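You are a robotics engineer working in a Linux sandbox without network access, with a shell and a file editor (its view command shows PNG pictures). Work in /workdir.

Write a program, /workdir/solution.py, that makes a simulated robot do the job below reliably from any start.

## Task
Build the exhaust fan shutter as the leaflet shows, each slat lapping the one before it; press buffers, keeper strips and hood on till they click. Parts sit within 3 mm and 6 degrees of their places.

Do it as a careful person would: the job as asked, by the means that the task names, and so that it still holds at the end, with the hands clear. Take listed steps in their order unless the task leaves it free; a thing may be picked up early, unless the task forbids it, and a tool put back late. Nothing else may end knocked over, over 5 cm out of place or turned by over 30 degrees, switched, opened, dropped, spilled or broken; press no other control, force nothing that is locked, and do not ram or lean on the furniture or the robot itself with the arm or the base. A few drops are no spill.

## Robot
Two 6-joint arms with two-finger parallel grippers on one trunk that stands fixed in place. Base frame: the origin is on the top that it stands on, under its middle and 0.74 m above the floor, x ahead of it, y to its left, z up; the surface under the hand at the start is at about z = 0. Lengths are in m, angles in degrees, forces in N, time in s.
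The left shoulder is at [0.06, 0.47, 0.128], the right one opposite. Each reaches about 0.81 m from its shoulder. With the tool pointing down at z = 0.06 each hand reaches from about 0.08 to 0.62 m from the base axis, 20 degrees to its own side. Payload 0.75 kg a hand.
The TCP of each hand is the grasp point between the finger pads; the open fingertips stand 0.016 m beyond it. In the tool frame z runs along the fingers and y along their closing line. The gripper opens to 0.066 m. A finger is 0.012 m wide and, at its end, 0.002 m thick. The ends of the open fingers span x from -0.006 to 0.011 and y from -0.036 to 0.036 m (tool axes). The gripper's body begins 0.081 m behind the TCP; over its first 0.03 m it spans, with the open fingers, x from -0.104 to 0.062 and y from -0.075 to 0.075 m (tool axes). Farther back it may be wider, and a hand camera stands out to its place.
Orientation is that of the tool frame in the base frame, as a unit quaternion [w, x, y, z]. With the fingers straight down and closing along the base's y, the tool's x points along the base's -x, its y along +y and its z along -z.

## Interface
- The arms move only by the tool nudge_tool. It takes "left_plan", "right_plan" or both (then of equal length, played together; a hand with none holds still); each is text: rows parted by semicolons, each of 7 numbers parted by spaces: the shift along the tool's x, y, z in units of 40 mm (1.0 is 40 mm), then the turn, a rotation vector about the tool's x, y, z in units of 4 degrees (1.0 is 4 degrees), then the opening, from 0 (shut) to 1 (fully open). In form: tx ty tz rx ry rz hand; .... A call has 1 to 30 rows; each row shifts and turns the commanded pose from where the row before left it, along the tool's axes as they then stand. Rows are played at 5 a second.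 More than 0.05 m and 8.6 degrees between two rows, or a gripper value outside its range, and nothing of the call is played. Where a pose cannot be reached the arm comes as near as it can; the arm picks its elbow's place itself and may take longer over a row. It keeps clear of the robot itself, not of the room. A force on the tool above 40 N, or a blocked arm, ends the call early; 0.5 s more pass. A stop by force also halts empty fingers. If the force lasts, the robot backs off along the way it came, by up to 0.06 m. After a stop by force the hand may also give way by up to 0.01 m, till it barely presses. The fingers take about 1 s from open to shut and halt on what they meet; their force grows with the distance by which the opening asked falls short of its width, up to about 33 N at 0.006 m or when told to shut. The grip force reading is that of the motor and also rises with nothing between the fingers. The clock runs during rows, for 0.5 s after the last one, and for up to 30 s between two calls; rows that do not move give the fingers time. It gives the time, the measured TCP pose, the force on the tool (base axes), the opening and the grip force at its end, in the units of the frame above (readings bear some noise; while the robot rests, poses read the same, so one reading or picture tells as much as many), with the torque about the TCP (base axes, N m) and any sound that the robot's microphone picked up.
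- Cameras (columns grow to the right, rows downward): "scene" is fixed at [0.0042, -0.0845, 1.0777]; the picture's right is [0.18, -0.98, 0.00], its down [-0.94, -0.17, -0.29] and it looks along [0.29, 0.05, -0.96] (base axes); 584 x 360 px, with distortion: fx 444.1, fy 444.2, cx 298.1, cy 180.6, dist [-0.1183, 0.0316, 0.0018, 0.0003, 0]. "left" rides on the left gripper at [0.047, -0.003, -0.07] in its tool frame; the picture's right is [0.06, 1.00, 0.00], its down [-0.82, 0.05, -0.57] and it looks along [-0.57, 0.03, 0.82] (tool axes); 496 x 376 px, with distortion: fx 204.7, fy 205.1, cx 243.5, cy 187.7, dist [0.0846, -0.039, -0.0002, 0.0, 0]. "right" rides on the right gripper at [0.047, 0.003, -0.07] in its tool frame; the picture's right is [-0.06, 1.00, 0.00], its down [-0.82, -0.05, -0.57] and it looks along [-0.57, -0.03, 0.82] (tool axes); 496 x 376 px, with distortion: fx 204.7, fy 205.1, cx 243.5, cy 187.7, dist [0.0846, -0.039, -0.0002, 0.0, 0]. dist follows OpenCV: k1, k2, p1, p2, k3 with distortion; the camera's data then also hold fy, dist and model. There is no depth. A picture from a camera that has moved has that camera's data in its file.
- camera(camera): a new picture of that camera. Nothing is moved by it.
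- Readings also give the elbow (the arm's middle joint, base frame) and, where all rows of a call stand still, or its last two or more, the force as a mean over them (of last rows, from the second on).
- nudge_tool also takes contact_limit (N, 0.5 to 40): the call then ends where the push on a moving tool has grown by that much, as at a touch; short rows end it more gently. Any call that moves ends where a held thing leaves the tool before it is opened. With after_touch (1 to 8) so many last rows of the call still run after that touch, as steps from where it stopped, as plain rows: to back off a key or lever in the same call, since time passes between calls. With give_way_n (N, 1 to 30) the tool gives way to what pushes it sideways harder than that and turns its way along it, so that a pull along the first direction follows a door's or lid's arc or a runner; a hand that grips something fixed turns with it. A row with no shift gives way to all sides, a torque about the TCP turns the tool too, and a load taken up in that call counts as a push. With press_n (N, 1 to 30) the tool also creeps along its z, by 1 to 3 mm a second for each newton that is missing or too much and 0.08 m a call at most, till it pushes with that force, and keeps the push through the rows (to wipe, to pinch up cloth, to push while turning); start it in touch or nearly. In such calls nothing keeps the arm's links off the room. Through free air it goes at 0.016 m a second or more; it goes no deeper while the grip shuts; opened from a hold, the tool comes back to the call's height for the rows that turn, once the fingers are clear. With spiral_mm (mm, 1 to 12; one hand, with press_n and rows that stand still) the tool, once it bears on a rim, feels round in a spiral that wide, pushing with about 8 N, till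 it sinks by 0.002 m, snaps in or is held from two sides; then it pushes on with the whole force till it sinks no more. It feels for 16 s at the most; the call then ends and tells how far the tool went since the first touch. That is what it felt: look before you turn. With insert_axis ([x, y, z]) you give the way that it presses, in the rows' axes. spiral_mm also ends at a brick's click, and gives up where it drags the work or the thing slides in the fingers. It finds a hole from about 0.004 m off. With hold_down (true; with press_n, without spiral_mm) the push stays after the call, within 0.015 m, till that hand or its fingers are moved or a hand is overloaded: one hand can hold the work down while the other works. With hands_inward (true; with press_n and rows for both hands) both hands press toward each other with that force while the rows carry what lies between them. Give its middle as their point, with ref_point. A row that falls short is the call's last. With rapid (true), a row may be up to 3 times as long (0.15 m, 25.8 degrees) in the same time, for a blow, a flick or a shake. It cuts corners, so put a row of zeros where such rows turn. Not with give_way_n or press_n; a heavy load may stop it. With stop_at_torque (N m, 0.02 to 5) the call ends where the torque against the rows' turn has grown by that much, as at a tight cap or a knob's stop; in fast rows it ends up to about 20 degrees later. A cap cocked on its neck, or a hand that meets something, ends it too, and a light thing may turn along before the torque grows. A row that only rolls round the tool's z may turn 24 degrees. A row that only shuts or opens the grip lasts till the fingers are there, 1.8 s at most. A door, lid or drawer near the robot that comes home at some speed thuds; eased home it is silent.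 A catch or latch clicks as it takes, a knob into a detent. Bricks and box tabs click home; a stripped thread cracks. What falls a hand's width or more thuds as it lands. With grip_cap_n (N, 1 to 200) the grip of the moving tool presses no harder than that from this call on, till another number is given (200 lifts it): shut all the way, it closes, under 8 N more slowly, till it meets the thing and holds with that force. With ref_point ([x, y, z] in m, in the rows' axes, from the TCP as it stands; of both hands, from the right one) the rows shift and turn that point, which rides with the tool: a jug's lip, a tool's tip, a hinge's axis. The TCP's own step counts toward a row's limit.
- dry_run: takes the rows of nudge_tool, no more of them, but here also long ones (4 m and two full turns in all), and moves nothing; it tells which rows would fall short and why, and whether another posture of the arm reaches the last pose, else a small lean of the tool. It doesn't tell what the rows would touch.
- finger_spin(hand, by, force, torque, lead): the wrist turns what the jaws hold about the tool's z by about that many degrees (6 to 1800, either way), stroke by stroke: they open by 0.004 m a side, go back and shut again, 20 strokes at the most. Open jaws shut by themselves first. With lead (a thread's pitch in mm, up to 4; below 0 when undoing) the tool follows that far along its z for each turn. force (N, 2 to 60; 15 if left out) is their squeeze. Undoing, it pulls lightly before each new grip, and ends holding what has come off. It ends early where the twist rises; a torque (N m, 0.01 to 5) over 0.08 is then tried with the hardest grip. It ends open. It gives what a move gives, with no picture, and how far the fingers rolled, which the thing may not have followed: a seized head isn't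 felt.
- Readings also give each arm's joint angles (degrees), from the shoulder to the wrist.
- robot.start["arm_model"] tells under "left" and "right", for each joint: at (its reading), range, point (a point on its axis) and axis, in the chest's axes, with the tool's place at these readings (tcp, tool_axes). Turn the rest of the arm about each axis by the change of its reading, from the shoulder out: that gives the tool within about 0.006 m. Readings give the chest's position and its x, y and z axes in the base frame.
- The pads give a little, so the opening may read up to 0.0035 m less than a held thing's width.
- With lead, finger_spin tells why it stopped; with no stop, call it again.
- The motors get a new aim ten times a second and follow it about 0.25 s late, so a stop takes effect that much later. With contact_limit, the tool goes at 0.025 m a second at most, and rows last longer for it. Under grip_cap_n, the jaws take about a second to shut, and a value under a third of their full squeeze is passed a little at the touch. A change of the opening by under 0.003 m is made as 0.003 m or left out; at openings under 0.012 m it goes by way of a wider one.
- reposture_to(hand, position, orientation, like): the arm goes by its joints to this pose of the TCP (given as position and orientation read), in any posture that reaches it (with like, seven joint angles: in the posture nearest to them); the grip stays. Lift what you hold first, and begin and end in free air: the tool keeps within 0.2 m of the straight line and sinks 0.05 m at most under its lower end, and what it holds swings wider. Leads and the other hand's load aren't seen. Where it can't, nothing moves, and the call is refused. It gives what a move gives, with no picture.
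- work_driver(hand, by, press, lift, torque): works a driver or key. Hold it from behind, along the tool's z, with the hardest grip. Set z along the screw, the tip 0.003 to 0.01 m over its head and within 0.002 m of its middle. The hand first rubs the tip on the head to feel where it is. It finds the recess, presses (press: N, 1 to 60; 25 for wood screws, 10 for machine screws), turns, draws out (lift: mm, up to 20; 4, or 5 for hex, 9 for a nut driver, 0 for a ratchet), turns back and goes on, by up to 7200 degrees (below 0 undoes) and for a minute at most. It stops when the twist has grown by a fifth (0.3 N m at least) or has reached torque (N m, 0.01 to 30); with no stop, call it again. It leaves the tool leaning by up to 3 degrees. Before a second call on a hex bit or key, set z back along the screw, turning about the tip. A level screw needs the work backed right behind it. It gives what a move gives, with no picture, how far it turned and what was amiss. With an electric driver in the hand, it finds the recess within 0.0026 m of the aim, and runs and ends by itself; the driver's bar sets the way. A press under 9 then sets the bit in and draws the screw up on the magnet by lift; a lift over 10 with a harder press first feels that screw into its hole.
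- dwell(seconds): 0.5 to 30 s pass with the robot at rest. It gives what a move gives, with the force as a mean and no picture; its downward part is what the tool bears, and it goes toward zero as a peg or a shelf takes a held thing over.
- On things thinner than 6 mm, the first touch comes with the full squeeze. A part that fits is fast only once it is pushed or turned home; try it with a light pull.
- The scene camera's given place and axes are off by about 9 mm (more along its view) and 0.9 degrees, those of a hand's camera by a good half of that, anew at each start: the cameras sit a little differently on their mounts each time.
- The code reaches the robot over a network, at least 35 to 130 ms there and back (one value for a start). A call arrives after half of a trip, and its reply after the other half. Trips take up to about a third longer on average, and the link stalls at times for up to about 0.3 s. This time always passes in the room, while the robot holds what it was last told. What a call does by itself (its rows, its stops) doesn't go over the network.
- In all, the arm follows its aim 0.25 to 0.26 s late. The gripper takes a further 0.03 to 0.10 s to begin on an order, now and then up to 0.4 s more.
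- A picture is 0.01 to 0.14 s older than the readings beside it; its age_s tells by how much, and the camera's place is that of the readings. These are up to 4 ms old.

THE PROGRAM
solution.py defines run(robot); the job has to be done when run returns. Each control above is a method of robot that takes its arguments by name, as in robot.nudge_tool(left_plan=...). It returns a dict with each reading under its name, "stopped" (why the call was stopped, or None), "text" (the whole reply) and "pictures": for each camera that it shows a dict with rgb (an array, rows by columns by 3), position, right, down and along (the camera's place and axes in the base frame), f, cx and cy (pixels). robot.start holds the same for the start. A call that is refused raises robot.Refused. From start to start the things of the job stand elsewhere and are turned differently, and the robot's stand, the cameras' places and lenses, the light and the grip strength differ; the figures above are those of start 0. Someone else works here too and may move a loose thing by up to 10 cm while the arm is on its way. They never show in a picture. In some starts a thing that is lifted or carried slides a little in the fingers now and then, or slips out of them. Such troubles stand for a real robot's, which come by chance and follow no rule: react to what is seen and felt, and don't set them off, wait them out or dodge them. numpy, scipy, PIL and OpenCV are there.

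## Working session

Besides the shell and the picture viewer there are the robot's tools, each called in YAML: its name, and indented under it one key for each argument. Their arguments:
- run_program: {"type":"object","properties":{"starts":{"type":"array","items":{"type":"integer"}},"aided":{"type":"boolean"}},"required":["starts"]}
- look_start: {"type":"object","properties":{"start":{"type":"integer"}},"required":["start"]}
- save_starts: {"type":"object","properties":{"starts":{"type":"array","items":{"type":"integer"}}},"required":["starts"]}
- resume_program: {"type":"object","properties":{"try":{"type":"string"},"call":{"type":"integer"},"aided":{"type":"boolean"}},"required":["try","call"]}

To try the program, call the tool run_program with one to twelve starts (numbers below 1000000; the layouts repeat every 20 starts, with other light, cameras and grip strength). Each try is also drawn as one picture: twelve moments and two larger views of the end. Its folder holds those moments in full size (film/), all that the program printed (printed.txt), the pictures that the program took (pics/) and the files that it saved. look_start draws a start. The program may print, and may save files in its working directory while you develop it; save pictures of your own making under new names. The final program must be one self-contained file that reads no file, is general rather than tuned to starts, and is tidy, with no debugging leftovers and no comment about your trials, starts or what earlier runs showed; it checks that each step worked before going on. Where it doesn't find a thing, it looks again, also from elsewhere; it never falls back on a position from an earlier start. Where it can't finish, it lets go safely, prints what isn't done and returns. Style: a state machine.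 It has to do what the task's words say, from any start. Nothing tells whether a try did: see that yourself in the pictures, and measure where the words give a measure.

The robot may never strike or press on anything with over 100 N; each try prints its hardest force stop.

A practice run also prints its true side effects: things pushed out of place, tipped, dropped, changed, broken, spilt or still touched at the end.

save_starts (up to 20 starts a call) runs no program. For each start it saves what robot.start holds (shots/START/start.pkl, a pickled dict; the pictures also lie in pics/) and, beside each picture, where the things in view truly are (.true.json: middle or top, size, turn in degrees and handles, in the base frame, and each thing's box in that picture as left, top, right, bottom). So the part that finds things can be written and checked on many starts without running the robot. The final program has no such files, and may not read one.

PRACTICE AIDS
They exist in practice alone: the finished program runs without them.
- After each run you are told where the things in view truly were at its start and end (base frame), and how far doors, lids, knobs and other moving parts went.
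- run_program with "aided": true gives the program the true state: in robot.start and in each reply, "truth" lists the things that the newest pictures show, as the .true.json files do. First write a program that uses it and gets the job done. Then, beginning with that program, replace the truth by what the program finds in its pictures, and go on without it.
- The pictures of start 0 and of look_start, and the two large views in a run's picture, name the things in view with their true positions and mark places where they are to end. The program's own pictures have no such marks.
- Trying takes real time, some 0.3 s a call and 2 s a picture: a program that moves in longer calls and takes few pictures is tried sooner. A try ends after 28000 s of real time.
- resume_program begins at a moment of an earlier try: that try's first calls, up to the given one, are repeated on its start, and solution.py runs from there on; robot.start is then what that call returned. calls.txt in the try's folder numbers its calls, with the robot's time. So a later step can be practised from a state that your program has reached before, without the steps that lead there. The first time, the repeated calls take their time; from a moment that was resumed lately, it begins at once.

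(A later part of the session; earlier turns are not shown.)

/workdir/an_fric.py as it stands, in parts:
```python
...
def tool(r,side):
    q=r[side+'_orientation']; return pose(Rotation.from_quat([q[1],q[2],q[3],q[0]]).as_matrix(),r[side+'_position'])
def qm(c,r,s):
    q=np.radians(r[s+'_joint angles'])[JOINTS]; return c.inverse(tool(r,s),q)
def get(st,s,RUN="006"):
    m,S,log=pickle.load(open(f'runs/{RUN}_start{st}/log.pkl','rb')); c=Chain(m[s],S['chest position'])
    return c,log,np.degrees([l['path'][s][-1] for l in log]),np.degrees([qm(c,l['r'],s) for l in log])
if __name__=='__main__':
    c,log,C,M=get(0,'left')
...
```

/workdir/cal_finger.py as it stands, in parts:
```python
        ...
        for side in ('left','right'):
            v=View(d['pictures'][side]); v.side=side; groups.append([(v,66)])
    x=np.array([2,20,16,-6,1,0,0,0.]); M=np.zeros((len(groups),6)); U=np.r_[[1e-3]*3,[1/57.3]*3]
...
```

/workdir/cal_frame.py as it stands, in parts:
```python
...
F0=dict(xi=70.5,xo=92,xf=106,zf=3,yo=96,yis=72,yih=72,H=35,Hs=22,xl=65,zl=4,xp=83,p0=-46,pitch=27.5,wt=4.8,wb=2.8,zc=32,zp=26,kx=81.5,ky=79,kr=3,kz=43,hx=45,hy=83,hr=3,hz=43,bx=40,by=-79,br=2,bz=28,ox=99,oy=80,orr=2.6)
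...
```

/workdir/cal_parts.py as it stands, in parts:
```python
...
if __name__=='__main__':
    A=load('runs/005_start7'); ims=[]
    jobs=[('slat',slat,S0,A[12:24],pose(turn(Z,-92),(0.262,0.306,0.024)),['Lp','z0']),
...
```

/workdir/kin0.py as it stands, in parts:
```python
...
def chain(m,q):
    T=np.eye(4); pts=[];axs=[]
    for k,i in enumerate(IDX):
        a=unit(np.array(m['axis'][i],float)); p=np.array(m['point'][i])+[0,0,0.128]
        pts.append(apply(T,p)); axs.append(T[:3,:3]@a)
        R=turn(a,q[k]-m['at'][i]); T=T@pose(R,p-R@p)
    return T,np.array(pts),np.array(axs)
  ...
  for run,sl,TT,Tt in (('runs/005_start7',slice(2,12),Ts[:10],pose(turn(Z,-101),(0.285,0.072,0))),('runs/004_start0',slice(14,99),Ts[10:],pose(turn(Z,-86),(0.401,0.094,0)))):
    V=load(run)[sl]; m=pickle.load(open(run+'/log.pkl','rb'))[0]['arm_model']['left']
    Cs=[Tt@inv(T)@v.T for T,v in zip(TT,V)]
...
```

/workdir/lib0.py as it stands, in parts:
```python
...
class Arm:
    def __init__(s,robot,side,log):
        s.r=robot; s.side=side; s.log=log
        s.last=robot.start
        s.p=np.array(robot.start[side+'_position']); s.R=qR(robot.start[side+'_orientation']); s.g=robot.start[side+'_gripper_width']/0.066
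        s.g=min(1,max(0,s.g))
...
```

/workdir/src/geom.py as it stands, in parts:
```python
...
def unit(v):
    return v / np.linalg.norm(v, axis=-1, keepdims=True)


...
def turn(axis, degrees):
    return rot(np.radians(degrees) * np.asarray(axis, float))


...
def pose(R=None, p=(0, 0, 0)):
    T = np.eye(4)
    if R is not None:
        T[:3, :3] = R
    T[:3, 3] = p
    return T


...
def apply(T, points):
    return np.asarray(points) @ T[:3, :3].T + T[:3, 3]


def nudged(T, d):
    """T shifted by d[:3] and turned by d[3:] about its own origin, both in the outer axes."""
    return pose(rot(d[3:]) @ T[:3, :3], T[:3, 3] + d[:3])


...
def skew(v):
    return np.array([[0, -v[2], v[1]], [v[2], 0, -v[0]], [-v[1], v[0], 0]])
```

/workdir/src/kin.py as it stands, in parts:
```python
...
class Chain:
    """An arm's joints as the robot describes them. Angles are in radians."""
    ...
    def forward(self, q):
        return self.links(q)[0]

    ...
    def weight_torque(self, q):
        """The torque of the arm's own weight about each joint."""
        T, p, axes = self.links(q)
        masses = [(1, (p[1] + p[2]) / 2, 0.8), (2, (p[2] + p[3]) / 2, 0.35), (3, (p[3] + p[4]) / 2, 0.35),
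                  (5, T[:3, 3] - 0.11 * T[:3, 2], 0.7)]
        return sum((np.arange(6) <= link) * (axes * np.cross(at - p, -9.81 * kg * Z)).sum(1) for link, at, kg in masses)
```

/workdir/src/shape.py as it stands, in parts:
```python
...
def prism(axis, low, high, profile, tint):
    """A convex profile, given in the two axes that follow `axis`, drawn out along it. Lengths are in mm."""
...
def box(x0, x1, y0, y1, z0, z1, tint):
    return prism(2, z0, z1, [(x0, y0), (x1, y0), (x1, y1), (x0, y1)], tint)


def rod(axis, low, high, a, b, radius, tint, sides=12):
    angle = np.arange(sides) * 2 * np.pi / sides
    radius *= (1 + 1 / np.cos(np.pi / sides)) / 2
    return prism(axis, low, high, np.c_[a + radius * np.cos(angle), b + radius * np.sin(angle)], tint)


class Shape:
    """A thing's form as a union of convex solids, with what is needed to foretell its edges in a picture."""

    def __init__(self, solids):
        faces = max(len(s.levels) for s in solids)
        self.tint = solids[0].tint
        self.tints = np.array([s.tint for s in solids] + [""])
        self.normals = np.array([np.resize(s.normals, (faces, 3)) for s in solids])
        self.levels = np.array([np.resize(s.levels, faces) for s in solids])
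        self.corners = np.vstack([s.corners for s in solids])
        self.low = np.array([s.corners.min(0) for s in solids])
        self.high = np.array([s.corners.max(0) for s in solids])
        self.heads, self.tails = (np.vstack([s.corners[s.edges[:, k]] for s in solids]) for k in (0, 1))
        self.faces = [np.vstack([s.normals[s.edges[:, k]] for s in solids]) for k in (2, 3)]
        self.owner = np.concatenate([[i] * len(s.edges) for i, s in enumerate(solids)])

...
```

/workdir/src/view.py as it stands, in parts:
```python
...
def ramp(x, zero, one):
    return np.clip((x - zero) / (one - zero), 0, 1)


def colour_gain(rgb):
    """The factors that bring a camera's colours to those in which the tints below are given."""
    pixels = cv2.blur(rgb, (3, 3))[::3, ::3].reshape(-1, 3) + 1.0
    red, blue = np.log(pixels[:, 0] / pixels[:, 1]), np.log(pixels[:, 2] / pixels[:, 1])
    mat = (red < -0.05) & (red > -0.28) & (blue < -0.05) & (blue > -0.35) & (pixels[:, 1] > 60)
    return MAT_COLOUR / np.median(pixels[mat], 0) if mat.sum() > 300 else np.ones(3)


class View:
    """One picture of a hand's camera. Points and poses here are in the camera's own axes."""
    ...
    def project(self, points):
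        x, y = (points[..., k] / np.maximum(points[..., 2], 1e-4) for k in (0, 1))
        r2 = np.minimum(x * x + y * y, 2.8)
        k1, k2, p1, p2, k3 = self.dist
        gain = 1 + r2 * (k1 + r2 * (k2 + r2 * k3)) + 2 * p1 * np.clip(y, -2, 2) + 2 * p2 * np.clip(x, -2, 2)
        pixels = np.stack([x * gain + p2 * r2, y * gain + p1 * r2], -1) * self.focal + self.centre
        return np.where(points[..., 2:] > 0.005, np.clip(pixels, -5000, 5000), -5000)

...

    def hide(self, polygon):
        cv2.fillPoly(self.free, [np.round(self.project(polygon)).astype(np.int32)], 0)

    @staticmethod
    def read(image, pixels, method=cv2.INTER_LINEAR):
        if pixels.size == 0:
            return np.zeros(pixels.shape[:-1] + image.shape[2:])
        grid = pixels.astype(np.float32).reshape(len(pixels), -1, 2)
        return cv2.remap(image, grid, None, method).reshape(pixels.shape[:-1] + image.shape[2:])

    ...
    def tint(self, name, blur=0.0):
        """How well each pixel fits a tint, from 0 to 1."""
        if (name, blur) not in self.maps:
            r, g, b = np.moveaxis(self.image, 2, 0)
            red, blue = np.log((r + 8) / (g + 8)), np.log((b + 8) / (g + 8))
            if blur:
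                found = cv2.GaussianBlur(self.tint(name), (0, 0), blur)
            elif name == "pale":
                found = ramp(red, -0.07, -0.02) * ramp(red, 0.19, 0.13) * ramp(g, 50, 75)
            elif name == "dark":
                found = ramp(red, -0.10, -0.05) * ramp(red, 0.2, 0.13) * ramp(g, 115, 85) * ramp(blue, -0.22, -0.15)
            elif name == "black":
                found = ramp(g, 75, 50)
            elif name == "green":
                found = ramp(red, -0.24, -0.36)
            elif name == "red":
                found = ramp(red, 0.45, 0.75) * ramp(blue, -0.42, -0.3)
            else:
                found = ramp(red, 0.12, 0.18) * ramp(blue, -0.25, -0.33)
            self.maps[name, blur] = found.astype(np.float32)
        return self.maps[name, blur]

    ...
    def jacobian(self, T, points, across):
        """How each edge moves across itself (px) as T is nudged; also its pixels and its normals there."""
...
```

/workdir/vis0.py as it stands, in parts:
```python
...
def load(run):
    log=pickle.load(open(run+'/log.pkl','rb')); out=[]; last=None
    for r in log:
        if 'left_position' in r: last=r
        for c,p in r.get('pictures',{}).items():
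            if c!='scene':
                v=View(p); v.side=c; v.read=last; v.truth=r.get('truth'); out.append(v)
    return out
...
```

View /workdir/v/m.png

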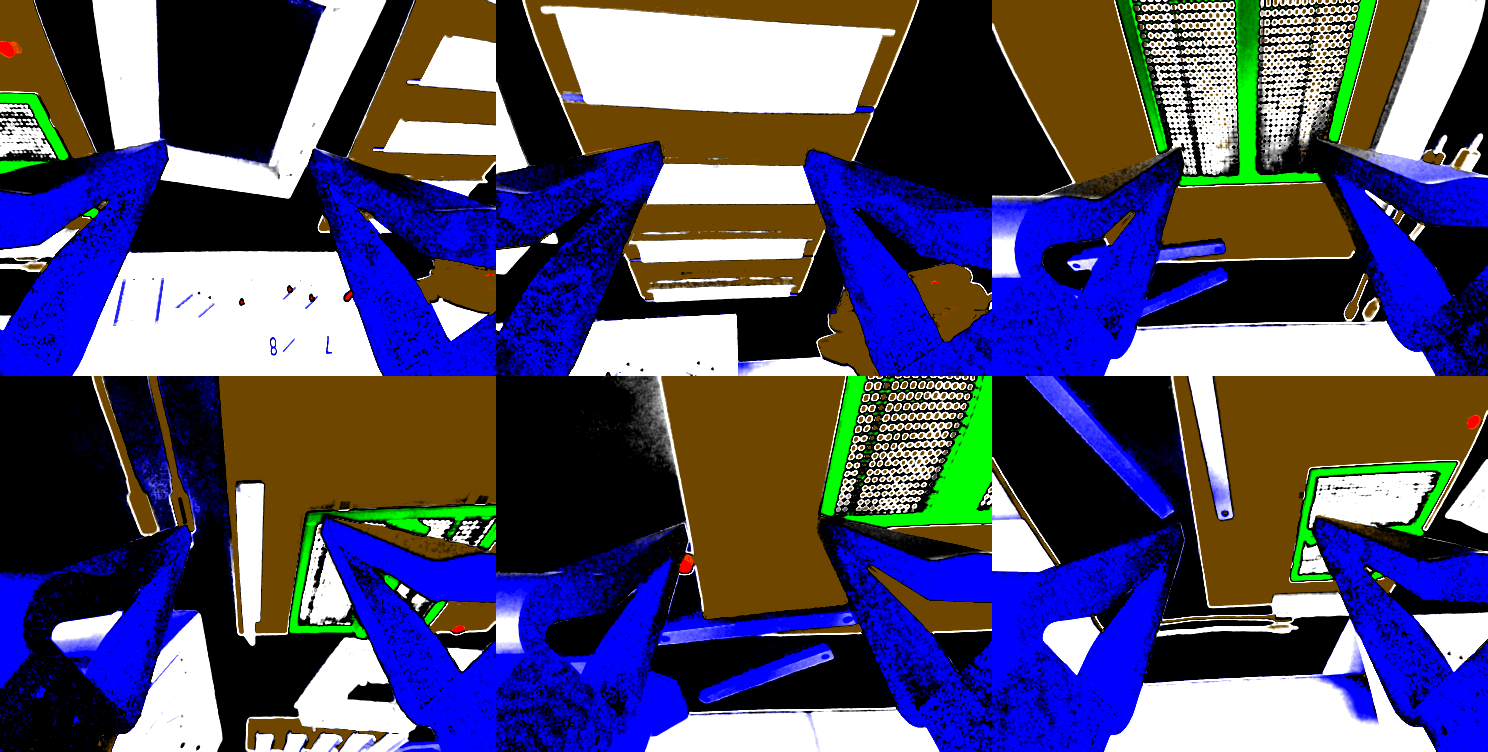

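```bash
cd /workdir; python3 - <<'E'
s=open('src/view.py').read()
s=s.replace('found = ramp(red, -0.07, -0.02) * ramp(red, 0.19, 0.13) * ramp(g, 50, 75)','found = ramp(red, -0.07, -0.02) * ramp(red, 0.19, 0.13) * ramp(g, 50, 75) * ramp(blue, -0.42, -0.32)')
s=s.replace('ramp(red, -0.10, -0.05) * ramp(red, 0.2, 0.13) * ramp(g, 115, 85) * ramp(blue, -0.22, -0.15)','ramp(red, -0.10, -0.05) * ramp(red, 0.2, 0.13) * ramp(g, 170, 130) * ramp(blue, -0.22, -0.15)')
open('src/view.py','w').write(s)
s=open('src/shape.py').read()
s=s.replace('''    def __init__(self, solids):
        faces''','''    def __init__(self, solids, spacing=4.0):
        self.spacing = spacing
        faces''')
open('src/shape.py','w').write(s)
E
cat > src/body.py <<'E'
from src.kin import *
from src.view import *

FULL_OPENING = 0.066
TIP = 0.016
# Spread of an arm's unknown errors: joint offsets, give under its weight, place of its base, place of its camera.
ERROR_SPREAD = np.r_[np.radians([1.0, 1.5, 1.5, 3.0, 3.0, 3.0]), np.radians([0.3, 0.3, 1.0, 1.0]),
                     [3 * MM] * 3, np.radians([0.3] * 2), [1.2 * MM] * 3, np.radians([0.5] * 3)]


class Fingers:
    """The outline of the two open fingers in the tool's axes, in the manner of a Shape."""

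    tint, spacing = "black", 4.0
    OUTLINE = np.array([(15.1, 14.4, -14), (8.8, 2.3, 16), (-0.95, 0, 16), (-17.65, 4.6, -30)]) * MM

    @classmethod
    def edges(cls, eye, spacing):
        share = np.linspace(0.07, 0.95, 16)[:, None]
        points, across = [], []
        for side in (-1, 1):
            outline = (cls.OUTLINE + Y * FULL_OPENING / 2) * (1, side, 1)
            for head, tail in (outline[:2], outline[2:]):
                points.append(head + (tail - head) * share)
                rays = points[-1] - eye
                across.append(side * unit(np.cross(tail - head, rays)) * np.linalg.norm(rays, axis=1)[:, None])
        return np.vstack(points), np.vstack(across), np.ones(4 * len(share), bool)

    @classmethod
    def covers(cls, opening):
        """Two polygons behind which the camera sees nothing."""
        outline = np.array([(19, 50, -17), (18, 30, -17), (17, 14, -14), (11, 2, 17.5), (9, -1, 17.5), (-2, -1, 17.5),
                            (-18.7, 3.6, -30), (-25, 6, -48), (-25, 60, -48), (0, 70, -30)]) * MM
        return [(outline + Y * opening / 2) * (1, side, 1) for side in (-1, 1)]


class Body:
    """Where an arm's fingers and camera truly are, given its readings."""

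    def __init__(self, start, side):
        self.side = side
        self.chain = Chain(start["arm_model"][side], start["chest position"])
        self.gain = colour_gain(start["pictures"][side]["rgb"])
        self.told_mount = inv(self.read_pose(start)) @ self.told_camera(start["pictures"][side])
        self.mount = self.told_mount
        self.errors = np.zeros(len(ERROR_SPREAD))

    def read_pose(self, reply):
        w, x, y, z = reply[self.side + "_orientation"]
        return pose(Rotation.from_quat([x, y, z, w]).as_matrix(), reply[self.side + "_position"])

    @staticmethod
    def told_camera(picture):
        axes = np.c_[picture["right"], picture["down"], picture["along"]]
        return pose(Rotation.from_matrix(axes).as_matrix(), picture["position"])

    def joints(self, reply, T):
        """The joint angles of a reply, refined by the finer reading T of the tool's pose."""
        q = np.radians(reply[self.side + "_joint angles"])[JOINTS]
        weight = np.repeat([1 / (0.1 * MM), 1 / np.radians(0.04)], 3)
        J, miss = self.chain.jacobian(q) * weight[:, None], gap(T, self.chain.forward(q)) * weight
        return q + np.linalg.solve(J.T @ J + np.eye(6) / np.radians(0.1) ** 2, J.T @ miss)

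    def find_fingers(self, picture):
        """Learns from the open fingers in a picture how the camera sits on the hand."""
        view = View(picture, self.gain)
        found = view.fit(Fingers, inv(self.told_mount), np.diag(np.repeat([6 * MM, np.radians(0.3)], 3) ** 2))
        if found:
            self.mount = inv(found.T)
        return found

    def offsets(self, q, errors):
        return errors[:6] + np.r_[0, errors[6:10], 0] * (self.chain.weight_torque(q) - (0, 4.5 * self.up, 3 * self.up, 0, 0, 0))

    @property
    def up(self):
        return np.sign(self.chain.weight_torque(self.chain.zero)[1])

    def ends(self, errors):
        base = nudged(pose(p=self.chain.points[1]), np.r_[errors[10:15], 0]) @ pose(p=-self.chain.points[1])
        return base, nudged(np.eye(4), errors[15:])

    def tool(self, q, errors=None):
        errors = self.errors if errors is None else errors
        base, hand = self.ends(errors)
        return base @ self.chain.forward(q + self.offsets(q, errors)) @ hand

    def camera(self, q, errors=None):
        return self.tool(q, errors) @ self.mount

    def view(self, picture, reply):
        view = View(picture, self.gain)
        view.body, view.q = self, self.joints(reply, self.told_camera(picture) @ inv(self.told_mount))
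        for polygon in Fingers.covers(reply[self.side + "_gripper_width"]):
            view.hide(apply(inv(self.mount), np.vstack([np.linspace(a, b, 5) for a, b in zip(polygon, np.roll(polygon, -1, 0))])))
        camera = self.camera(view.q)
        view.slopes = np.array([gap(self.camera(view.q, self.errors + d), camera) for d in 1e-5 * np.eye(len(self.errors))]).T / 1e-5
        return view
E
cat > src/world.py <<'E'
from src.body import *

# What one picture's reckoned camera pose may be off by, however well the arm's errors are known.
VIEW_NOISE = np.diag(np.repeat([0.4 * MM, np.radians(0.12)], 3) ** 2)


def spread(shift, height, tilt, yaw):
    """The covariance of a pose, from its uncertainties in mm and degrees."""
    return np.diag(np.r_[np.array([shift, shift, height]) * MM, np.radians([tilt, tilt, yaw])] ** 2)


def both(R):
    return np.kron(np.eye(2), R)


class Place:
    """Where a thing stands for as long as nothing moves it."""

    def __init__(self, T, doubt):
        self.T, self.guess, self.doubt, self.cov, self.slot = T, T, doubt, doubt, None


class World:
    """Estimates the arms' errors and the places of things together, from all that the cameras have seen."""

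    def __init__(self, bodies):
        self.bodies, self.places, self.sightings = bodies, [], []
        self.cov = np.diag(np.tile(ERROR_SPREAD, len(bodies)) ** 2)

    def columns(self, view):
        return len(ERROR_SPREAD) * self.bodies.index(view.body) + np.arange(len(ERROR_SPREAD))

    def model(self, view, place):
        """A place's pose in the camera's axes, its slopes by the arm's errors and by the place, and its noise."""
        camera = view.body.camera(view.q)
        into = both(camera[:3, :3].T)
        lever = np.eye(6)
        lever[:3, 3:] = -skew(place.T[:3, 3] - camera[:3, 3])
        return inv(camera) @ place.T, np.c_[-into @ lever @ view.slopes, into], into @ lever @ VIEW_NOISE @ lever.T @ into.T

    def expect(self, view, place):
        """A place's pose in the camera's axes, and the covariance of that."""
        T, slopes, noise = self.model(view, place)
        columns = self.columns(view)
        if place.slot is None:
            cov = block_diag(self.cov[np.ix_(columns, columns)], place.doubt)
        else:
            columns = np.r_[columns, place.slot]
            cov = self.cov[np.ix_(columns, columns)]
        return T, slopes @ cov @ slopes.T + noise

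    def add(self, view, place, fit):
        if place.slot is None:
            place.slot = len(self.bodies) * len(ERROR_SPREAD) + 6 * len(self.places) + np.arange(6)
            self.places.append(place)
        self.sightings.append((view, place, fit))
        self.solve()

    def solve(self):
        count = len(self.bodies) * len(ERROR_SPREAD)
        for _ in range(4):
            normal = block_diag(np.diag(np.tile(ERROR_SPREAD, len(self.bodies)) ** -2), *(np.linalg.inv(p.doubt) for p in self.places))
            pull = normal @ np.concatenate([-b.errors for b in self.bodies] + [gap(p.guess, p.T) for p in self.places])
            for view, place, fit in self.sightings:
                T, slopes, noise = self.model(view, place)
                miss = gap(fit.measured, T)
                weight = np.linalg.solve(fit.information @ (noise + SHAPE_NOISE) + np.eye(6), fit.information)
                fit.chi = miss @ weight @ miss  #DEV
                if place.settled:
                    weight = weight / (1 + miss @ weight @ miss / 25)
                columns = np.r_[self.columns(view), place.slot]
                normal[np.ix_(columns, columns)] += slopes.T @ weight @ slopes
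                pull[columns] += slopes.T @ weight @ miss
            self.cov = np.linalg.inv(normal)
            step = self.cov @ pull
            for body, part in zip(self.bodies, np.split(step[:count], len(self.bodies))):
                body.errors = body.errors + part
            for place in self.places:
                place.T, place.cov = nudged(place.T, step[place.slot]), self.cov[np.ix_(place.slot, place.slot)]
            if np.abs(step).max() < 1e-3:
                break
E
python3 - <<'E'
s=open('/workdir/src/world.py').read()
s=s.replace('''from src.body import *
''','''from src.body import *
from scipy.linalg import block_diag
''').replace('''

def spread''','''SHAPE_NOISE = np.diag(np.repeat([0.3 * MM, np.radians(0.2)], 3) ** 2)


def spread''',1)
s=s.replace('''        for _ in range(4):
''','''        for turn_number in range(5):
''').replace("if place.settled:","if turn_number or fit is not self.sightings[-1][2]:").replace("if np.abs(step).max() < 1e-3:","if turn_number and np.abs(step).max() < 1e-3:")
open('/workdir/src/world.py','w').write(s)
E
cat > models.py <<'E'
from src.world import *
from cal_frame import F0
def ns(t): return SimpleNamespace(**t)
FR=dict(xi=70.1,xo=90.1,xf=106.1,zf=2.2,yo=96,yis=70.3,yih=74.2,H=33,Hs=17.8,xl=63.3,zl=2.7,xp=82.3,p0=-46,pitch=28.05,wt=4.9,wb=3,zc=28.6,zp=24.6,kx=81,ky=80.1,kr=2.75,kz=42.8,hx=45,hy=86.2,hr=2.75,hz=42.5,bx=40,by=-79.4,br=2,bz=25.5,ox=98.2,oy=80,orr=2.7)
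def frame(t):
    g=ns(t); P='pale'; S=[box(-g.xi,g.xi,-g.yo,-g.yis,0,g.Hs,P),box(-g.xi,g.xi,g.yih,g.yo,0,g.H,P)]
    for s in (-1,1):
        S+=[box(s*g.xp,s*g.xo,-g.yo,g.yo,0,g.H,P),box(s*g.xo,s*g.xf,-g.yo,g.yo,0,g.zf,P),box(s*g.xi,s*g.xp,-g.yo,g.yo,0,g.zp,P),box(s*g.xl,s*g.xi,-g.yis,g.yih,0,g.zl,P)]
        ys=[g.p0+i*g.pitch for i in range(5)]
        for a,b in zip([None]+ys,ys+[None]):
            pr=[(-g.yo,g.H),(-g.yo,g.zp)] if a is None else [(a+g.wt,g.H),(a+g.wb,g.zc),(a+g.wb,g.zp)]
            pr+=[(g.yo,g.zp),(g.yo,g.H)] if b is None else [(b-g.wb,g.zp),(b-g.wb,g.zc),(b-g.wt,g.H)]
            S.append(prism(0,s*g.xi,s*g.xp,pr,P))
        S+=[rod(2,g.H,g.kz,s*g.kx,y,g.kr,P) for y in (-g.ky,g.ky)]+[rod(2,g.H,g.hz,s*g.hx,g.hy,g.hr,P),rod(2,g.Hs,g.bz,s*g.bx,g.by,g.br,P)]
        S+=[rod(2,g.zf,g.zf+0.1,s*g.ox,y,g.orr,'black') for y in (-g.oy,g.oy)]
    return Shape(S)
SL=dict(L=68,Ll=68,Lp=80.5,y0=-18.5,y1=-17,yp=16,z0=-3,z1=-1.6,zl=7,zr=-4.2,rr=2.6,zp=-4.2,rp=2.3)
def slat(t):
    g=ns(t); P='pale'
    return Shape([box(-g.L,g.L,g.y0,g.yp,g.z0,g.z1,P),box(-g.Ll,g.Ll,g.y0,g.y1,g.z1,g.zl,P),rod(0,-g.L,g.L,g.yp,g.zr,g.rr,P),rod(0,g.L,g.Lp,g.yp,g.zp,g.rp,'black'),rod(0,-g.Lp,-g.L,g.yp,g.zp,g.rp,'black')],3.)
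SC=dict(xo=68.5,yo=70.5,xi=60.5,yi=62.5,h=4,bx=60,by=4,H=16,b0=2)
def screen(t):
    g=ns(t); P='green'
    return Shape([box(s*g.xi,s*g.xo,-g.yo,g.yo,0,g.h,P) for s in (-1,1)]+[box(-g.xi,g.xi,s*g.yi,s*g.yo,0,g.h,P) for s in (-1,1)]+[box(-g.bx,g.bx,-g.by,g.by,g.b0,g.H,P),box(-g.xi,g.xi,-g.yi,g.yi,g.b0-0.5,g.b0,'mesh')])
HO=dict(L=69,W=9,h=8,y1=8,z1=22,y1i=5,y0i=6,y2=1,y2i=-2,H=36,hx=45,hy=0,hr=3.2)
def hood(t):
    g=ns(t); P='pale'
    return Shape([box(-g.L,g.L,-g.W,g.W,0,g.h,P),prism(0,-g.L,g.L,[(g.W,g.h),(g.y1,g.z1),(g.y1i,g.z1),(g.y0i,g.h)],P),prism(0,-g.L,g.L,[(g.y1,g.z1),(g.y2,g.H),(g.y2i,g.H),(g.y1i,g.z1)],P)]+[rod(2,g.h,g.h+.1,s*g.hx,g.hy,g.hr,'black') for s in (-1,1)],3.)
KE=dict(W=9,L=88,h=12,hy=0,hx=80,hr=3.3)
def keeper(t):
    g=ns(t)
    return Shape([box(-g.L,g.L,-g.W,g.W,0,g.h,'dark')]+[rod(2,g.h,g.h+.1,s*g.hx,g.hy,g.hr,'dark') for s in (-1,1)]+[rod(2,g.h,g.h+.2,s*g.hx,g.hy,g.hr,'black') for s in (-1,1)],3.)
BU=dict(r=6,h=12)
def buffer(t):
    g=ns(t); return Shape([rod(2,0,g.h,0,0,g.r,'red',16)],1.5)
def draw(view,items,sc=2,gam=1):
    im=cv2.resize((255*(view.rgb/255.)**gam).astype(np.uint8),None,fx=sc,fy=sc,interpolation=cv2.INTER_CUBIC)
    for shape,T in items:
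        P,a,rim=view.edges(shape,T,(),max(0.7,4/sc))
        for (u,v),r in zip(view.project(apply(T,P)),rim):
            cv2.circle(im,(int(round(((u+.5)*sc-.5)*8)),int(round(((v+.5)*sc-.5)*8))),5,(255,0,0) if r else (0,90,255),-1,cv2.LINE_AA,3)
    return im
def sheet(ims,cols,path='v/m.png'):
    ims=list(ims); H=max(i.shape[0] for i in ims);W=max(i.shape[1] for i in ims)
    ims=[cv2.copyMakeBorder(i,0,H-i.shape[0],0,W-i.shape[1],0) for i in ims]
    while len(ims)%cols: ims.append(ims[0]*0)
    cv2.imwrite(path,np.vstack([np.hstack(ims[i:i+cols]) for i in range(0,len(ims),cols)])[:,:,::-1])
U=np.r_[[1e3]*3,[57.3]*3]
np.set_printoptions(linewidth=200,suppress=True,precision=2)
E
cat > t_fing.py <<'E'
from models import *
import pickle,time
x,M=pickle.load(open('fing.pkl','rb')); ims=[]
for s in range(20):
    d=pickle.load(open(f'shots/{s}/start.pkl','rb')); o=[]
    for k,side in enumerate(('left','right')):
        b=Body(d,side); t=time.time(); f=b.find_fingers(d['pictures'][side]); o+=[(gap(b.mount,b.told_mount)*U)[:3],M[2+2*s+k][:3],round(f.match,2),round(f.colour,2)]
        if s in (0,1,2) :
            v=b.view(d['pictures'][side],d); im=v.rgb.copy(); im[v.free==0]=im[v.free==0]//2+np.array([0,0,100],np.uint8); ims.append(cv2.resize(im,None,fx=.7,fy=.7))
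    print(s,*o,round(time.time()-t,2))
sheet(ims,3)
E
python3 t_fing.py
```

```text
0 [-0.4  -0.66  1.63] [  1.52  -5.76 -10.46] 0.36 0.26 [-0.17  1.39  1.93] [-6.41  2.86  5.44] 0.2 0.47 0.07
1 [ 0.7  -0.28  0.54] [-2.13  0.16  0.2 ] 0.5 0.01 [ 5.34 -5.03  7.33] [-10.13  -2.88   0.08] 0.29 0.5 0.07
2 [-0.79  0.01  3.06] [-6.47  1.32  1.47] 0.39 0.5 [ 0.15  1.03 -2.13] [-5.81  3.2  -5.48] 0.2 0.46 0.07
3 [ 0.95 -0.68 -0.18] [-5.79 -3.41  8.05] 0.34 0.01 [-0.98 -0.24  2.43] [ 23.52  -2.98 -80.18] 0.35 0.54 0.06
4 [-3.77 -1.02  7.98] [-8.37 -0.17  2.24] 0.39 0.5 [-13.58   4.88  -1.07] [ 0.12  3.38 -0.94] 0.3 0.45 0.06
5 [ 4.84  4.41 -2.07] [-7.69 13.14  3.95] 0.25 0.47 [-0.74  1.57  4.39] [-5.42  1.36  4.22] 0.5 0.0 0.05
6 [-2.26  0.74  5.95] [-6.3   0.11 -1.09] 0.37 0.5 [-0.96  0.4   2.31] [ 4.4  -0.71 -5.46] 0.37 0.5 0.05
7 [-0.36  1.01  5.02] [-3.67  0.95 -1.69] 0.39 0.55 [8.06 1.53 8.29] [-0.03 -6.05 -9.49] 0.37 0.75 0.06
8 [ 0.64  0.05 -1.29] [ 2.17 -2.56 -1.77] 0.39 0.29 [ 9.29 10.61  3.02] [-2.09 -0.43 -0.65] 0.39 0.66 0.06
9 [-0.35  0.76  4.1 ] [-4.54 -4.88  1.7 ] 0.5 0.51 [ 0.56 -0.26 -1.44] [ 2.83 -9.71 -3.55] 0.17 0.25 0.05
10 [-4.14 -2.04 -5.35] [ 3.67 -2.61  0.89] 0.29 0.47 [6.59 0.26 3.61] [-10.83  -0.83   1.62] 0.25 0.5 0.05
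11 [0.42 1.21 5.11] [ 0.41 -1.99 -3.54] 0.48 0.27 [1.15 0.93 0.19] [-3.36 -1.18 -9.48] 0.38 0.74 0.06
12 [0.44 0.04 2.25] [-2.19  9.99 -0.09] 0.21 0.42 [0.13 0.22 3.51] [-0.18 -3.62 -5.56] 0.5 0.26 0.06
13 [-2.36 -0.09  8.29] [-2.01  2.02 -0.71] 0.53 0.28 [ 6.44 -1.67 13.02] [-7.7  13.89 -1.64] 0.33 0.73 0.06
14 [8.21 7.26 8.68] [-1.82 -2.12 -5.81] 0.38 0.74 [-1.36 -0.01  0.69] [-5.38  4.99 -1.38] 0.4 0.47 0.05
15 [ 0.51 -0.22  3.22] [-3.21 -0.63  2.73] 0.5 0.02 [ 0.39 -0.04 -2.08] [-2.5  -1.35 -1.99] 0.49 0.01 0.05
16 [ 5.5  -1.15 16.34] [-10.43  -1.09   6.41] 0.25 0.51 [-1.55 -0.67  3.85] [-0.32  2.86 -5.62] 0.57 0.3 0.06
17 [ 0.63 -0.74 -1.44] [-6.8   2.78  9.69] 0.35 0.17 [ 0.21 -0.31  2.34] [-0.94 -2.49 -0.48] 0.47 0.21 0.05
18 [10.93  4.9  11.6 ] [-7.35  3.69  8.32] 0.31 0.5 [ 0.48  0.56 -6.9 ] [ -7.18 -10.75   0.04] 0.18 0.36 0.05
19 [-2.05 -1.3   5.37] [-6.44 -0.68 -0.58] 0.33 0.51 [-4.26  2.9  14.47] [-0.47  3.23 -1.85] 0.42 0.5 0.06
```

```bash
cd /workdir; sed -i 's/side \* unit(np.cross(tail - head, rays))/side * unit(np.cross(rays, tail - head))/' src/body.py; python3 t_fing.py
```

```text
0 [  4.58  -5.1  -10.43] [  1.52  -5.76 -10.46] 0.87 1.0 [-4.88  3.91  5.35] [-6.41  2.86  5.44] 0.85 0.98 0.06
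1 [ 0.66 -0.4   0.53] [-2.13  0.16  0.2 ] 0.87 0.99 [-7.89 -4.87 -0.13] [-10.13  -2.88   0.08] 0.83 0.84 0.07
2 [-3.78  1.15  1.71] [-6.47  1.32  1.47] 0.86 0.97 [-3.64  2.17 -5.27] [-5.81  3.2  -5.48] 0.86 0.93 0.06
3 [-1.99 -4.04  8.37] [-5.79 -3.41  8.05] 0.87 1.0 [ 8.52 -0.41 -1.21] [ 23.52  -2.98 -80.18] 0.86 1.0 0.05
4 [-5.02 -1.12  2.54] [-8.37 -0.17  2.24] 0.85 0.99 [ 4.46  1.51 -1.21] [ 0.12  3.38 -0.94] 0.87 1.0 0.04
5 [-2.61  4.01  7.94] [-7.69 13.14  3.95] 0.86 1.0 [-0.79  1.61  4.31] [-5.42  1.36  4.22] 0.87 0.99 0.04
6 [-3.64 -0.08 -1.22] [-6.3   0.11 -1.09] 0.86 0.98 [ 5.39 -1.07 -5.2 ] [ 4.4  -0.71 -5.46] 0.86 0.98 0.04
7 [-1.24  1.35 -1.82] [-3.67  0.95 -1.69] 0.86 1.0 [ 1.46 -5.52 -9.34] [-0.03 -6.05 -9.49] 0.84 0.94 0.04
8 [ 5.24 -2.58 -1.54] [ 2.17 -2.56 -1.77] 0.87 1.0 [-0.48 -1.08 -0.52] [-2.09 -0.43 -0.65] 0.86 0.96 0.04
9 [-1.14 -5.03  1.89] [-4.54 -4.88  1.7 ] 0.85 0.99 [ 7.79 -9.56 -3.21] [ 2.83 -9.71 -3.55] 0.86 0.97 0.05
10 [ 6.98 -2.3   1.04] [ 3.67 -2.61  0.89] 0.85 1.0 [-7.88  0.58  1.5 ] [-10.83  -0.83   1.62] 0.83 0.86 0.04
11 [ 3.82 -1.95 -3.3 ] [ 0.41 -1.99 -3.54] 0.87 1.0 [ 0.82  0.02 -9.12] [-3.36 -1.18 -9.48] 0.84 0.95 0.04
12 [ 1.48 10.47  0.15] [-2.19  9.99 -0.09] 0.85 0.95 [ 3.93 -2.39 -5.53] [-0.18 -3.62 -5.56] 0.85 0.95 0.04
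13 [ 1.58  2.39 -0.59] [-2.01  2.02 -0.71] 0.87 1.0 [-1.19  6.39  1.15] [-7.7  13.89 -1.64] 0.87 1.0 0.04
14 [ 1.22 -1.29 -5.86] [-1.82 -2.12 -5.81] 0.86 0.96 [-2.36  6.46 -1.23] [-5.38  4.99 -1.38] 0.86 0.92 0.05
15 [ 0.45 -0.28  3.2 ] [-3.21 -0.63  2.73] 0.85 0.99 [ 0.43  0.07 -2.09] [-2.5  -1.35 -1.99] 0.86 0.96 0.04
16 [-7.48 -0.68  6.36] [-10.43  -1.09   6.41] 0.86 1.0 [ 1.35  3.99 -5.34] [-0.32  2.86 -5.62] 0.86 0.98 0.04
17 [-4.05  3.01  9.65] [-6.8   2.78  9.69] 0.87 1.0 [ 0.89 -1.17 -0.25] [-0.94 -2.49 -0.48] 0.87 0.99 0.04
18 [-4.8   3.79  8.14] [-7.35  3.69  8.32] 0.85 0.98 [ -5.48 -12.16   0.04] [ -7.18 -10.75   0.04] 0.86 0.97 0.05
19 [-3.49 -0.74 -0.87] [-6.44 -0.68 -0.58] 0.87 0.99 [ 1.34  4.32 -1.96] [-0.47  3.23 -1.85] 0.87 1.0 0.04
```

View /workdir/v/m.png

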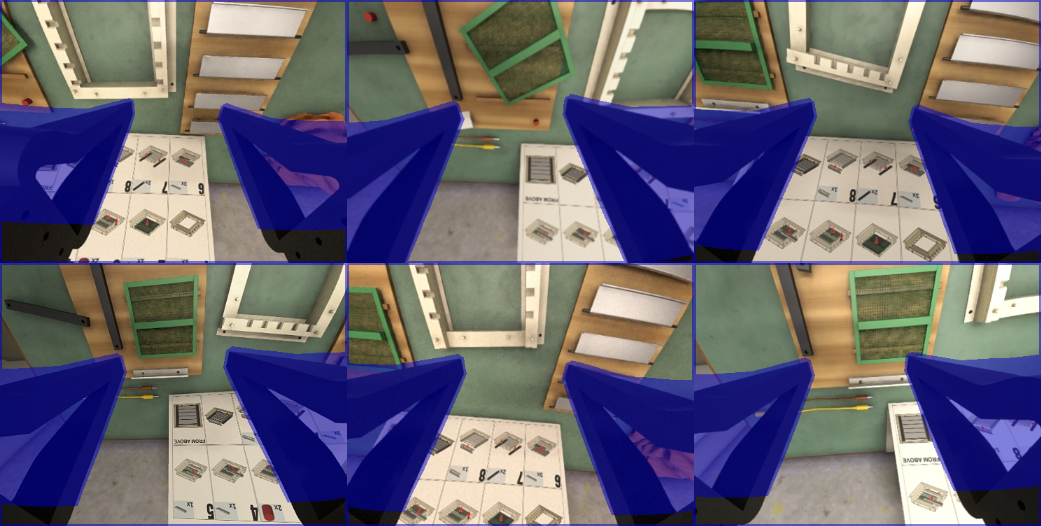

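```bash
cd /workdir; python3 - <<'E'
s=open('src/body.py').read()
s=s.replace('''        """Two polygons behind which the camera sees nothing."""
        outline = np.array([(19, 50, -17), (18, 30, -17), (17, 14, -14), (11, 2, 17.5), (9, -1, 17.5), (-2, -1, 17.5),
                            (-18.7, 3.6, -30), (-25, 6, -48), (-25, 60, -48), (0, 70, -30)]) * MM''','''        """For each finger, a line over its tip below which the camera sees nothing."""
        outline = np.array([(19, 50, -17), (18, 30, -17), (17, 14, -14), (14, 8, 2), (11, 2, 17.5), (9, -1, 17.5),
                            (-2, -1, 17.5), (-10.3, 1.3, -6), (-18.7, 3.6, -30), (-27, 6, -54)]) * MM''')
s=s.replace('''        for polygon in Fingers.covers(reply[self.side + "_gripper_width"]):
            view.hide(apply(inv(self.mount), np.vstack([np.linspace(a, b, 5) for a, b in zip(polygon, np.roll(polygon, -1, 0))])))
''','''        for line in Fingers.covers(reply[self.side + "_gripper_width"]):
            view.hide_below(apply(inv(self.mount), line))
''')
open('src/body.py','w').write(s)
s=open('src/view.py').read()
s=s.replace('''    def hide(self, polygon):
        cv2.fillPoly(self.free, [np.round(self.project(polygon)).astype(np.int32)], 0)
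''','''    def hide_below(self, line):
        pixels = self.project(line)
        far = 2000 * np.sign(line[0, 0])
        polygon = np.vstack([pixels, (pixels[-1, 0], 2000), (far, 2000), (far, pixels[0, 1])])
        cv2.fillPoly(self.free, [np.round(polygon).astype(np.int32)], 0)
''')
open('src/view.py','w').write(s)
E
cat > t_world.py <<'E'
from models import *
import pickle,time
def setup(run):
    log=pickle.load(open(run+'/log.pkl','rb')); B={s:Body(log[0],s) for s in('left','right')}
    for s in B: B[s].find_fingers(log[0]['pictures'][s])
    W=World(list(B.values())); P=[]
    for r in log:
        if 'left_position' in r: last=r
        P+=[(c,p,last) for c,p in r.get('pictures',{}).items() if c!='scene']
    return B,W,P
if __name__=='__main__':
    B,W,P=setup('runs/005_start7')
    Rz=lambda a: turn(Z,a)
    things=[('frame',frame,FR,pose(Rz(-101),(0.285,0.072,0)),spread(1,.3,.1,.5))]
    things+=[('slat',slat,SL,pose(Rz(-92),(x,y,0.024)),spread(1,1,2,.5)) for x,y in ((0.198,0.308),(0.262,0.306),(0.326,0.305))]
    things+=[('screen',screen,SC,pose(Rz(-90),(0.365,-0.155,0.016)),spread(1,.5,.2,.5)),('hood',hood,HO,pose(Rz(-90),(0.475,-0.175,0.009)),spread(1,.5,.2,.5)),
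      ('keeper',keeper,KE,pose(Rz(6),(0.254,-0.315,0.009)),spread(1,.5,.2,.5)),('keeper',keeper,KE,pose(Rz(32),(0.263,-0.416,0.0)),spread(1,.3,.2,.5)),('buffer',buffer,BU,pose(None,(0.263,-0.091,0.009)),spread(1,.5,.2,.5))]
    places=[Place(t[3],t[4]) for t in things]; shapes=[t[1](t[2]) for t in things]; rec=[]
    V=[B[c].view(p,r) for c,p,r in P]
    for i,v in enumerate(V):
        t0=time.time(); o=[]
        for k,(t,pl,sh) in enumerate(zip(things,places,shapes)):
            if v.body.side=='right' and t[0]=='slat': continue
            T,cov=W.expect(v,pl)
            if T[2,3]<0.02 or np.linalg.norm(T[:3,3])>0.28: continue
            bl=[(s,W.expect(v,p)[0]) for s,p in zip(shapes,places) if p is not pl]
            if len(v.edges(sh,T,bl,sh.spacing)[0])<20: continue
            f=v.fit(sh,T,cov*2,bl)
            if f is None: continue
            ok=f.match>0.45 and f.colour>0.7 and f.strain<6
            if ok: W.add(v,pl,f); rec.append((t[0],i,f.T,cov))
            o.append('%s%s n%d m%.2f r%.2f c%.2f s%.1f'%(t[0][:4],'' if ok else '!!',f.count,f.match,f.rims,f.colour,f.strain))
        print(i,' | '.join(o),'%.1f'%(time.time()-t0))
    for b in B.values(): print(b.errors/ERROR_SPREAD)
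    for t,p in zip(things,places): print(t[0],gap(p.T,t[3])*U)
    pickle.dump((V,rec),open('rec.pkl','wb'))
E
python3 t_world.py
```

```text
0  0.0
1  0.0
2 fram n564 m0.83 r0.81 c0.99 s1.1 | buff!! n25 m0.70 r0.65 c0.35 s0.6 0.3
3 fram n634 m0.84 r0.84 c1.00 s0.6 | buff!! n34 m0.72 r0.68 c0.46 s1.0 0.2
4 fram n631 m0.82 r0.82 c0.99 s0.7 0.2
5 fram n713 m0.83 r0.81 c0.99 s0.8 0.2
6 fram n626 m0.82 r0.79 c0.96 s0.4 | buff!! n32 m0.71 r0.68 c0.47 s0.7 0.2
7 fram n675 m0.83 r0.85 c0.97 s0.6 0.2
8 fram n614 m0.84 r0.83 c0.98 s0.4 | slat n48 m0.85 r0.85 c0.99 s1.6 0.2
9 fram n650 m0.84 r0.84 c1.00 s0.8 | slat n46 m0.80 r0.82 c0.91 s2.9 0.2
10 fram n670 m0.84 r0.83 c1.00 s0.3 0.1
11 fram n653 m0.83 r0.81 c0.98 s0.4 0.1
12 slat n147 m0.84 r0.81 c0.77 s2.5 | slat n251 m0.84 r0.86 c0.99 s4.0 | slat!! n149 m0.76 r0.65 c0.47 s2.1 0.3
13 slat n302 m0.81 r0.78 c0.97 s4.5 | slat!! n212 m0.74 r0.68 c0.57 s5.3 | slat!! n37 m0.75 r0.59 c0.12 s3.1 0.2
14 fram n293 m0.81 r0.83 c0.95 s2.5 | slat n90 m0.79 r0.75 c0.98 s2.5 | slat n188 m0.83 r0.82 c0.94 s1.5 | slat!! n137 m0.71 r0.65 c0.51 s1.8 0.5
15 fram!! n17 m0.77 r0.69 c0.42 s0.6 | slat n387 m0.80 r0.76 c1.00 s2.8 | slat!! n181 m0.77 r0.71 c0.56 s1.9 0.4
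16 slat n221 m0.85 r0.85 c1.00 s3.7 | slat!! n99 m0.79 r0.74 c0.66 s4.1 | slat n144 m0.83 r0.80 c0.83 s3.8 0.3
17 slat n188 m0.81 r0.85 c0.88 s2.5 | slat n237 m0.81 r0.74 c0.73 s4.7 | slat n181 m0.82 r0.78 c0.78 s2.1 0.3
18 slat n138 m0.85 r0.84 c0.88 s2.8 | slat n269 m0.82 r0.81 c1.00 s4.7 | slat!! n175 m0.75 r0.66 c0.47 s3.9 0.3
19 slat!! n26 m0.69 r0.65 c0.41 s2.0 | slat n151 m0.80 r0.79 c0.97 s4.0 | slat n290 m0.85 r0.85 c0.98 s2.7 0.3
20 slat n117 m0.82 r0.81 c0.96 s3.0 | slat n188 m0.83 r0.82 c1.00 s2.4 | slat!! n134 m0.72 r0.65 c0.54 s1.4 0.2
21 fram n51 m0.82 r0.76 c0.75 s0.3 | slat n208 m0.86 r0.87 c0.99 s1.3 | slat n389 m0.76 r0.70 c0.96 s1.1 0.5
22 fram n201 m0.85 r0.83 c1.00 s2.6 | slat n146 m0.84 r0.83 c0.93 s2.5 | slat n134 m0.86 r0.87 c0.99 s2.9 | slat n278 m0.84 r0.83 c0.92 s2.8 0.6
23 slat n178 m0.83 r0.83 c0.88 s2.5 | slat n223 m0.83 r0.81 c0.86 s2.8 | slat n217 m0.85 r0.85 c0.96 s1.7 0.3
24 slat n232 m0.80 r0.73 c0.99 s3.1 | slat n203 m0.71 r0.62 c0.81 s1.8 0.3
25 slat n237 m0.80 r0.73 c1.00 s2.5 | slat n205 m0.71 r0.60 c0.71 s1.9 0.2
26 slat n232 m0.79 r0.72 c1.00 s2.1 | slat n209 m0.73 r0.62 c0.77 s1.6 0.2
27 slat n233 m0.79 r0.73 c1.00 s1.9 | slat n213 m0.72 r0.62 c0.76 s1.3 0.2
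28 slat n236 m0.76 r0.67 c1.00 s1.5 | slat n209 m0.72 r0.63 c0.72 s1.4 0.2
29 scre n349 m0.70 r0.67 c0.77 s1.1 | hood n147 m0.70 r0.61 c0.71 s2.9 | keep!! n66 m0.70 r0.66 c0.46 s2.7 0.5
30 fram n267 m0.83 r0.87 c1.00 s3.6 | scre n315 m0.74 r0.71 c0.90 s1.7 | hood n68 m0.71 r0.68 c0.82 s1.9 0.7
31 scre n371 m0.68 r0.60 c0.86 s1.3 | hood n218 m0.77 r0.70 c0.77 s1.6 0.4
32 scre n355 m0.74 r0.73 c0.87 s3.9 | keep n25 m0.52 r0.82 c0.94 s5.8 | buff!! n50 m0.75 r0.72 c0.60 s1.5 0.5
33 scre!! n301 m0.68 r0.62 c0.67 s2.5 | hood!! n184 m0.65 r0.60 c0.69 s2.8 0.2
34 scre n341 m0.71 r0.66 c0.86 s3.9 | hood!! n71 m0.65 r0.58 c0.67 s2.9 | buff!! n32 m0.70 r0.66 c0.48 s1.3 0.3
35 scre n368 m0.68 r0.65 c0.73 s1.3 | hood n241 m0.81 r0.85 c1.00 s2.5 0.4
36 scre n308 m0.72 r0.68 c0.75 s1.4 | hood n145 m0.82 r0.79 c0.99 s2.0 0.3
37 scre!! n186 m0.64 r0.51 c0.60 s5.5 | hood n246 m0.77 r0.86 c1.00 s1.7 0.3
38 scre!! n186 m0.72 r0.64 c0.70 s2.2 | hood n217 m0.79 r0.82 c0.90 s1.7 0.3
39 scre n136 m0.71 r0.70 c0.84 s1.7 | hood n150 m0.79 r0.79 c0.82 s1.0 | keep!! n32 m0.70 r0.63 c0.43 s2.3 0.3
40 scre!! n165 m0.66 r0.64 c0.62 s3.0 | hood n343 m0.84 r0.83 c0.99 s2.2 0.3
41 scre n252 m0.71 r0.78 c0.77 s3.3 | hood n277 m0.67 r0.69 c0.76 s2.6 0.4
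42 scre n273 m0.71 r0.64 c0.74 s1.7 | hood n237 m0.76 r0.74 c0.85 s2.0 0.3
43 scre!! n93 m0.79 r0.79 c0.60 s2.0 | hood n390 m0.82 r0.78 c0.99 s2.2 0.3
44 scre n316 m0.67 r0.64 c0.77 s2.7 | hood n275 m0.75 r0.74 c0.80 s2.3 0.4
45 scre n524 m0.68 r0.67 c0.73 s1.1 | hood n255 m0.77 r0.70 c0.80 s2.0 | keep!! n50 m0.71 r0.66 c0.49 s2.5 0.3
46 scre!! n219 m0.61 r0.48 c0.59 s4.0 | hood n249 m0.85 r0.85 c0.99 s2.9 0.3
47 scre n250 m0.72 r0.70 c0.73 s2.9 | hood n211 m0.79 r0.82 c0.92 s1.8 0.3
48 keep!! n321 m0.77 r0.74 c0.63 s1.6 | keep n175 m0.85 r0.84 c0.86 s1.9 0.3
49 scre n136 m0.77 r0.74 c0.84 s4.5 | keep!! n184 m0.75 r0.70 c0.61 s1.6 0.4
50 scre n43 m0.76 r0.70 c0.82 s1.4 | keep n157 m0.84 r0.84 c0.93 s1.9 | keep n94 m0.84 r0.83 c0.78 s2.6 0.6
51 keep n165 m0.80 r0.80 c0.79 s1.9 | keep n56 m0.83 r0.82 c0.76 s1.8 0.4
52 scre n95 m0.82 r0.81 c0.86 s2.5 | keep!! n341 m0.73 r0.69 c0.59 s1.8 0.2
53 keep!! n168 m0.74 r0.67 c0.51 s1.3 | keep n210 m0.76 r0.72 c0.97 s2.1 0.3
54 fram n522 m0.83 r0.82 c1.00 s1.4 | scre n114 m0.76 r0.73 c0.78 s3.2 | buff n65 m0.84 r0.83 c0.88 s1.0 0.8
55 fram n515 m0.83 r0.81 c1.00 s0.9 | scre n160 m0.69 r0.61 c0.77 s3.4 | buff!! n67 m0.74 r0.71 c0.56 s1.4 0.6
56 fram n216 m0.85 r0.84 c1.00 s2.8 | scre n286 m0.77 r0.75 c0.84 s2.0 | hood n130 m0.77 r0.71 c0.78 s1.3 | buff n67 m0.84 r0.83 c0.84 s0.5 0.9
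57 fram n266 m0.85 r0.83 c1.00 s2.4 | scre n210 m0.80 r0.79 c0.91 s2.5 | buff!! n65 m0.76 r0.74 c0.59 s1.4 0.5
58 keep n120 m0.84 r0.84 c0.95 s0.9 | keep n116 m0.86 r0.86 c0.91 s1.1 0.4
59 keep n121 m0.84 r0.84 c0.96 s0.9 | keep n116 m0.86 r0.86 c0.90 s1.0 0.4
60 keep n115 m0.84 r0.84 c0.97 s0.9 | keep n116 m0.86 r0.85 c0.89 s0.9 0.4
61 keep n122 m0.84 r0.84 c0.95 s0.7 | keep n116 m0.86 r0.86 c0.90 s0.8 0.4
62 keep n122 m0.83 r0.83 c0.95 s0.6 | keep n116 m0.86 r0.85 c0.90 s0.8 0.4
[ 1.03 -0.2   0.34 -1.01  0.38  0.1  -0.31  1.9   0.11  0.11  2.44 -0.82  1.06  1.85  1.63  0.21  0.1  -0.44  0.04 -0.06 -0.02]
[-0.16  0.56 -0.32  0.29 -0.56 -0.6   0.01  0.15  0.03  0.42 -1.84 -0.77  0.7   0.76  0.15  0.51 -0.12 -0.53  0.05  0.13 -0.1 ]
frame [-0.41 -0.03  0.66 -0.06  0.01  0.12]
slat [-0.24  0.27 -1.05  0.22  0.81  0.26]
slat [ 0.04  1.16 -0.73  0.09  0.92  0.29]
slat [-0.27  0.21 -0.35 -0.07  0.37  0.4 ]
screen [ 0.11 -0.04 -0.98 -0.1  -0.19 -0.15]
hood [ 0.6  -0.34 -0.55  0.03 -0.52 -0.15]
keeper [ 0.11 -0.31  1.2  -0.2   0.04  0.17]
keeper [ 0.31 -0.59 -0.29 -0.46 -0.17  0.2 ]
buffer [-0.45  0.2  -0.32 -0.02 -0.05  0.01]
```

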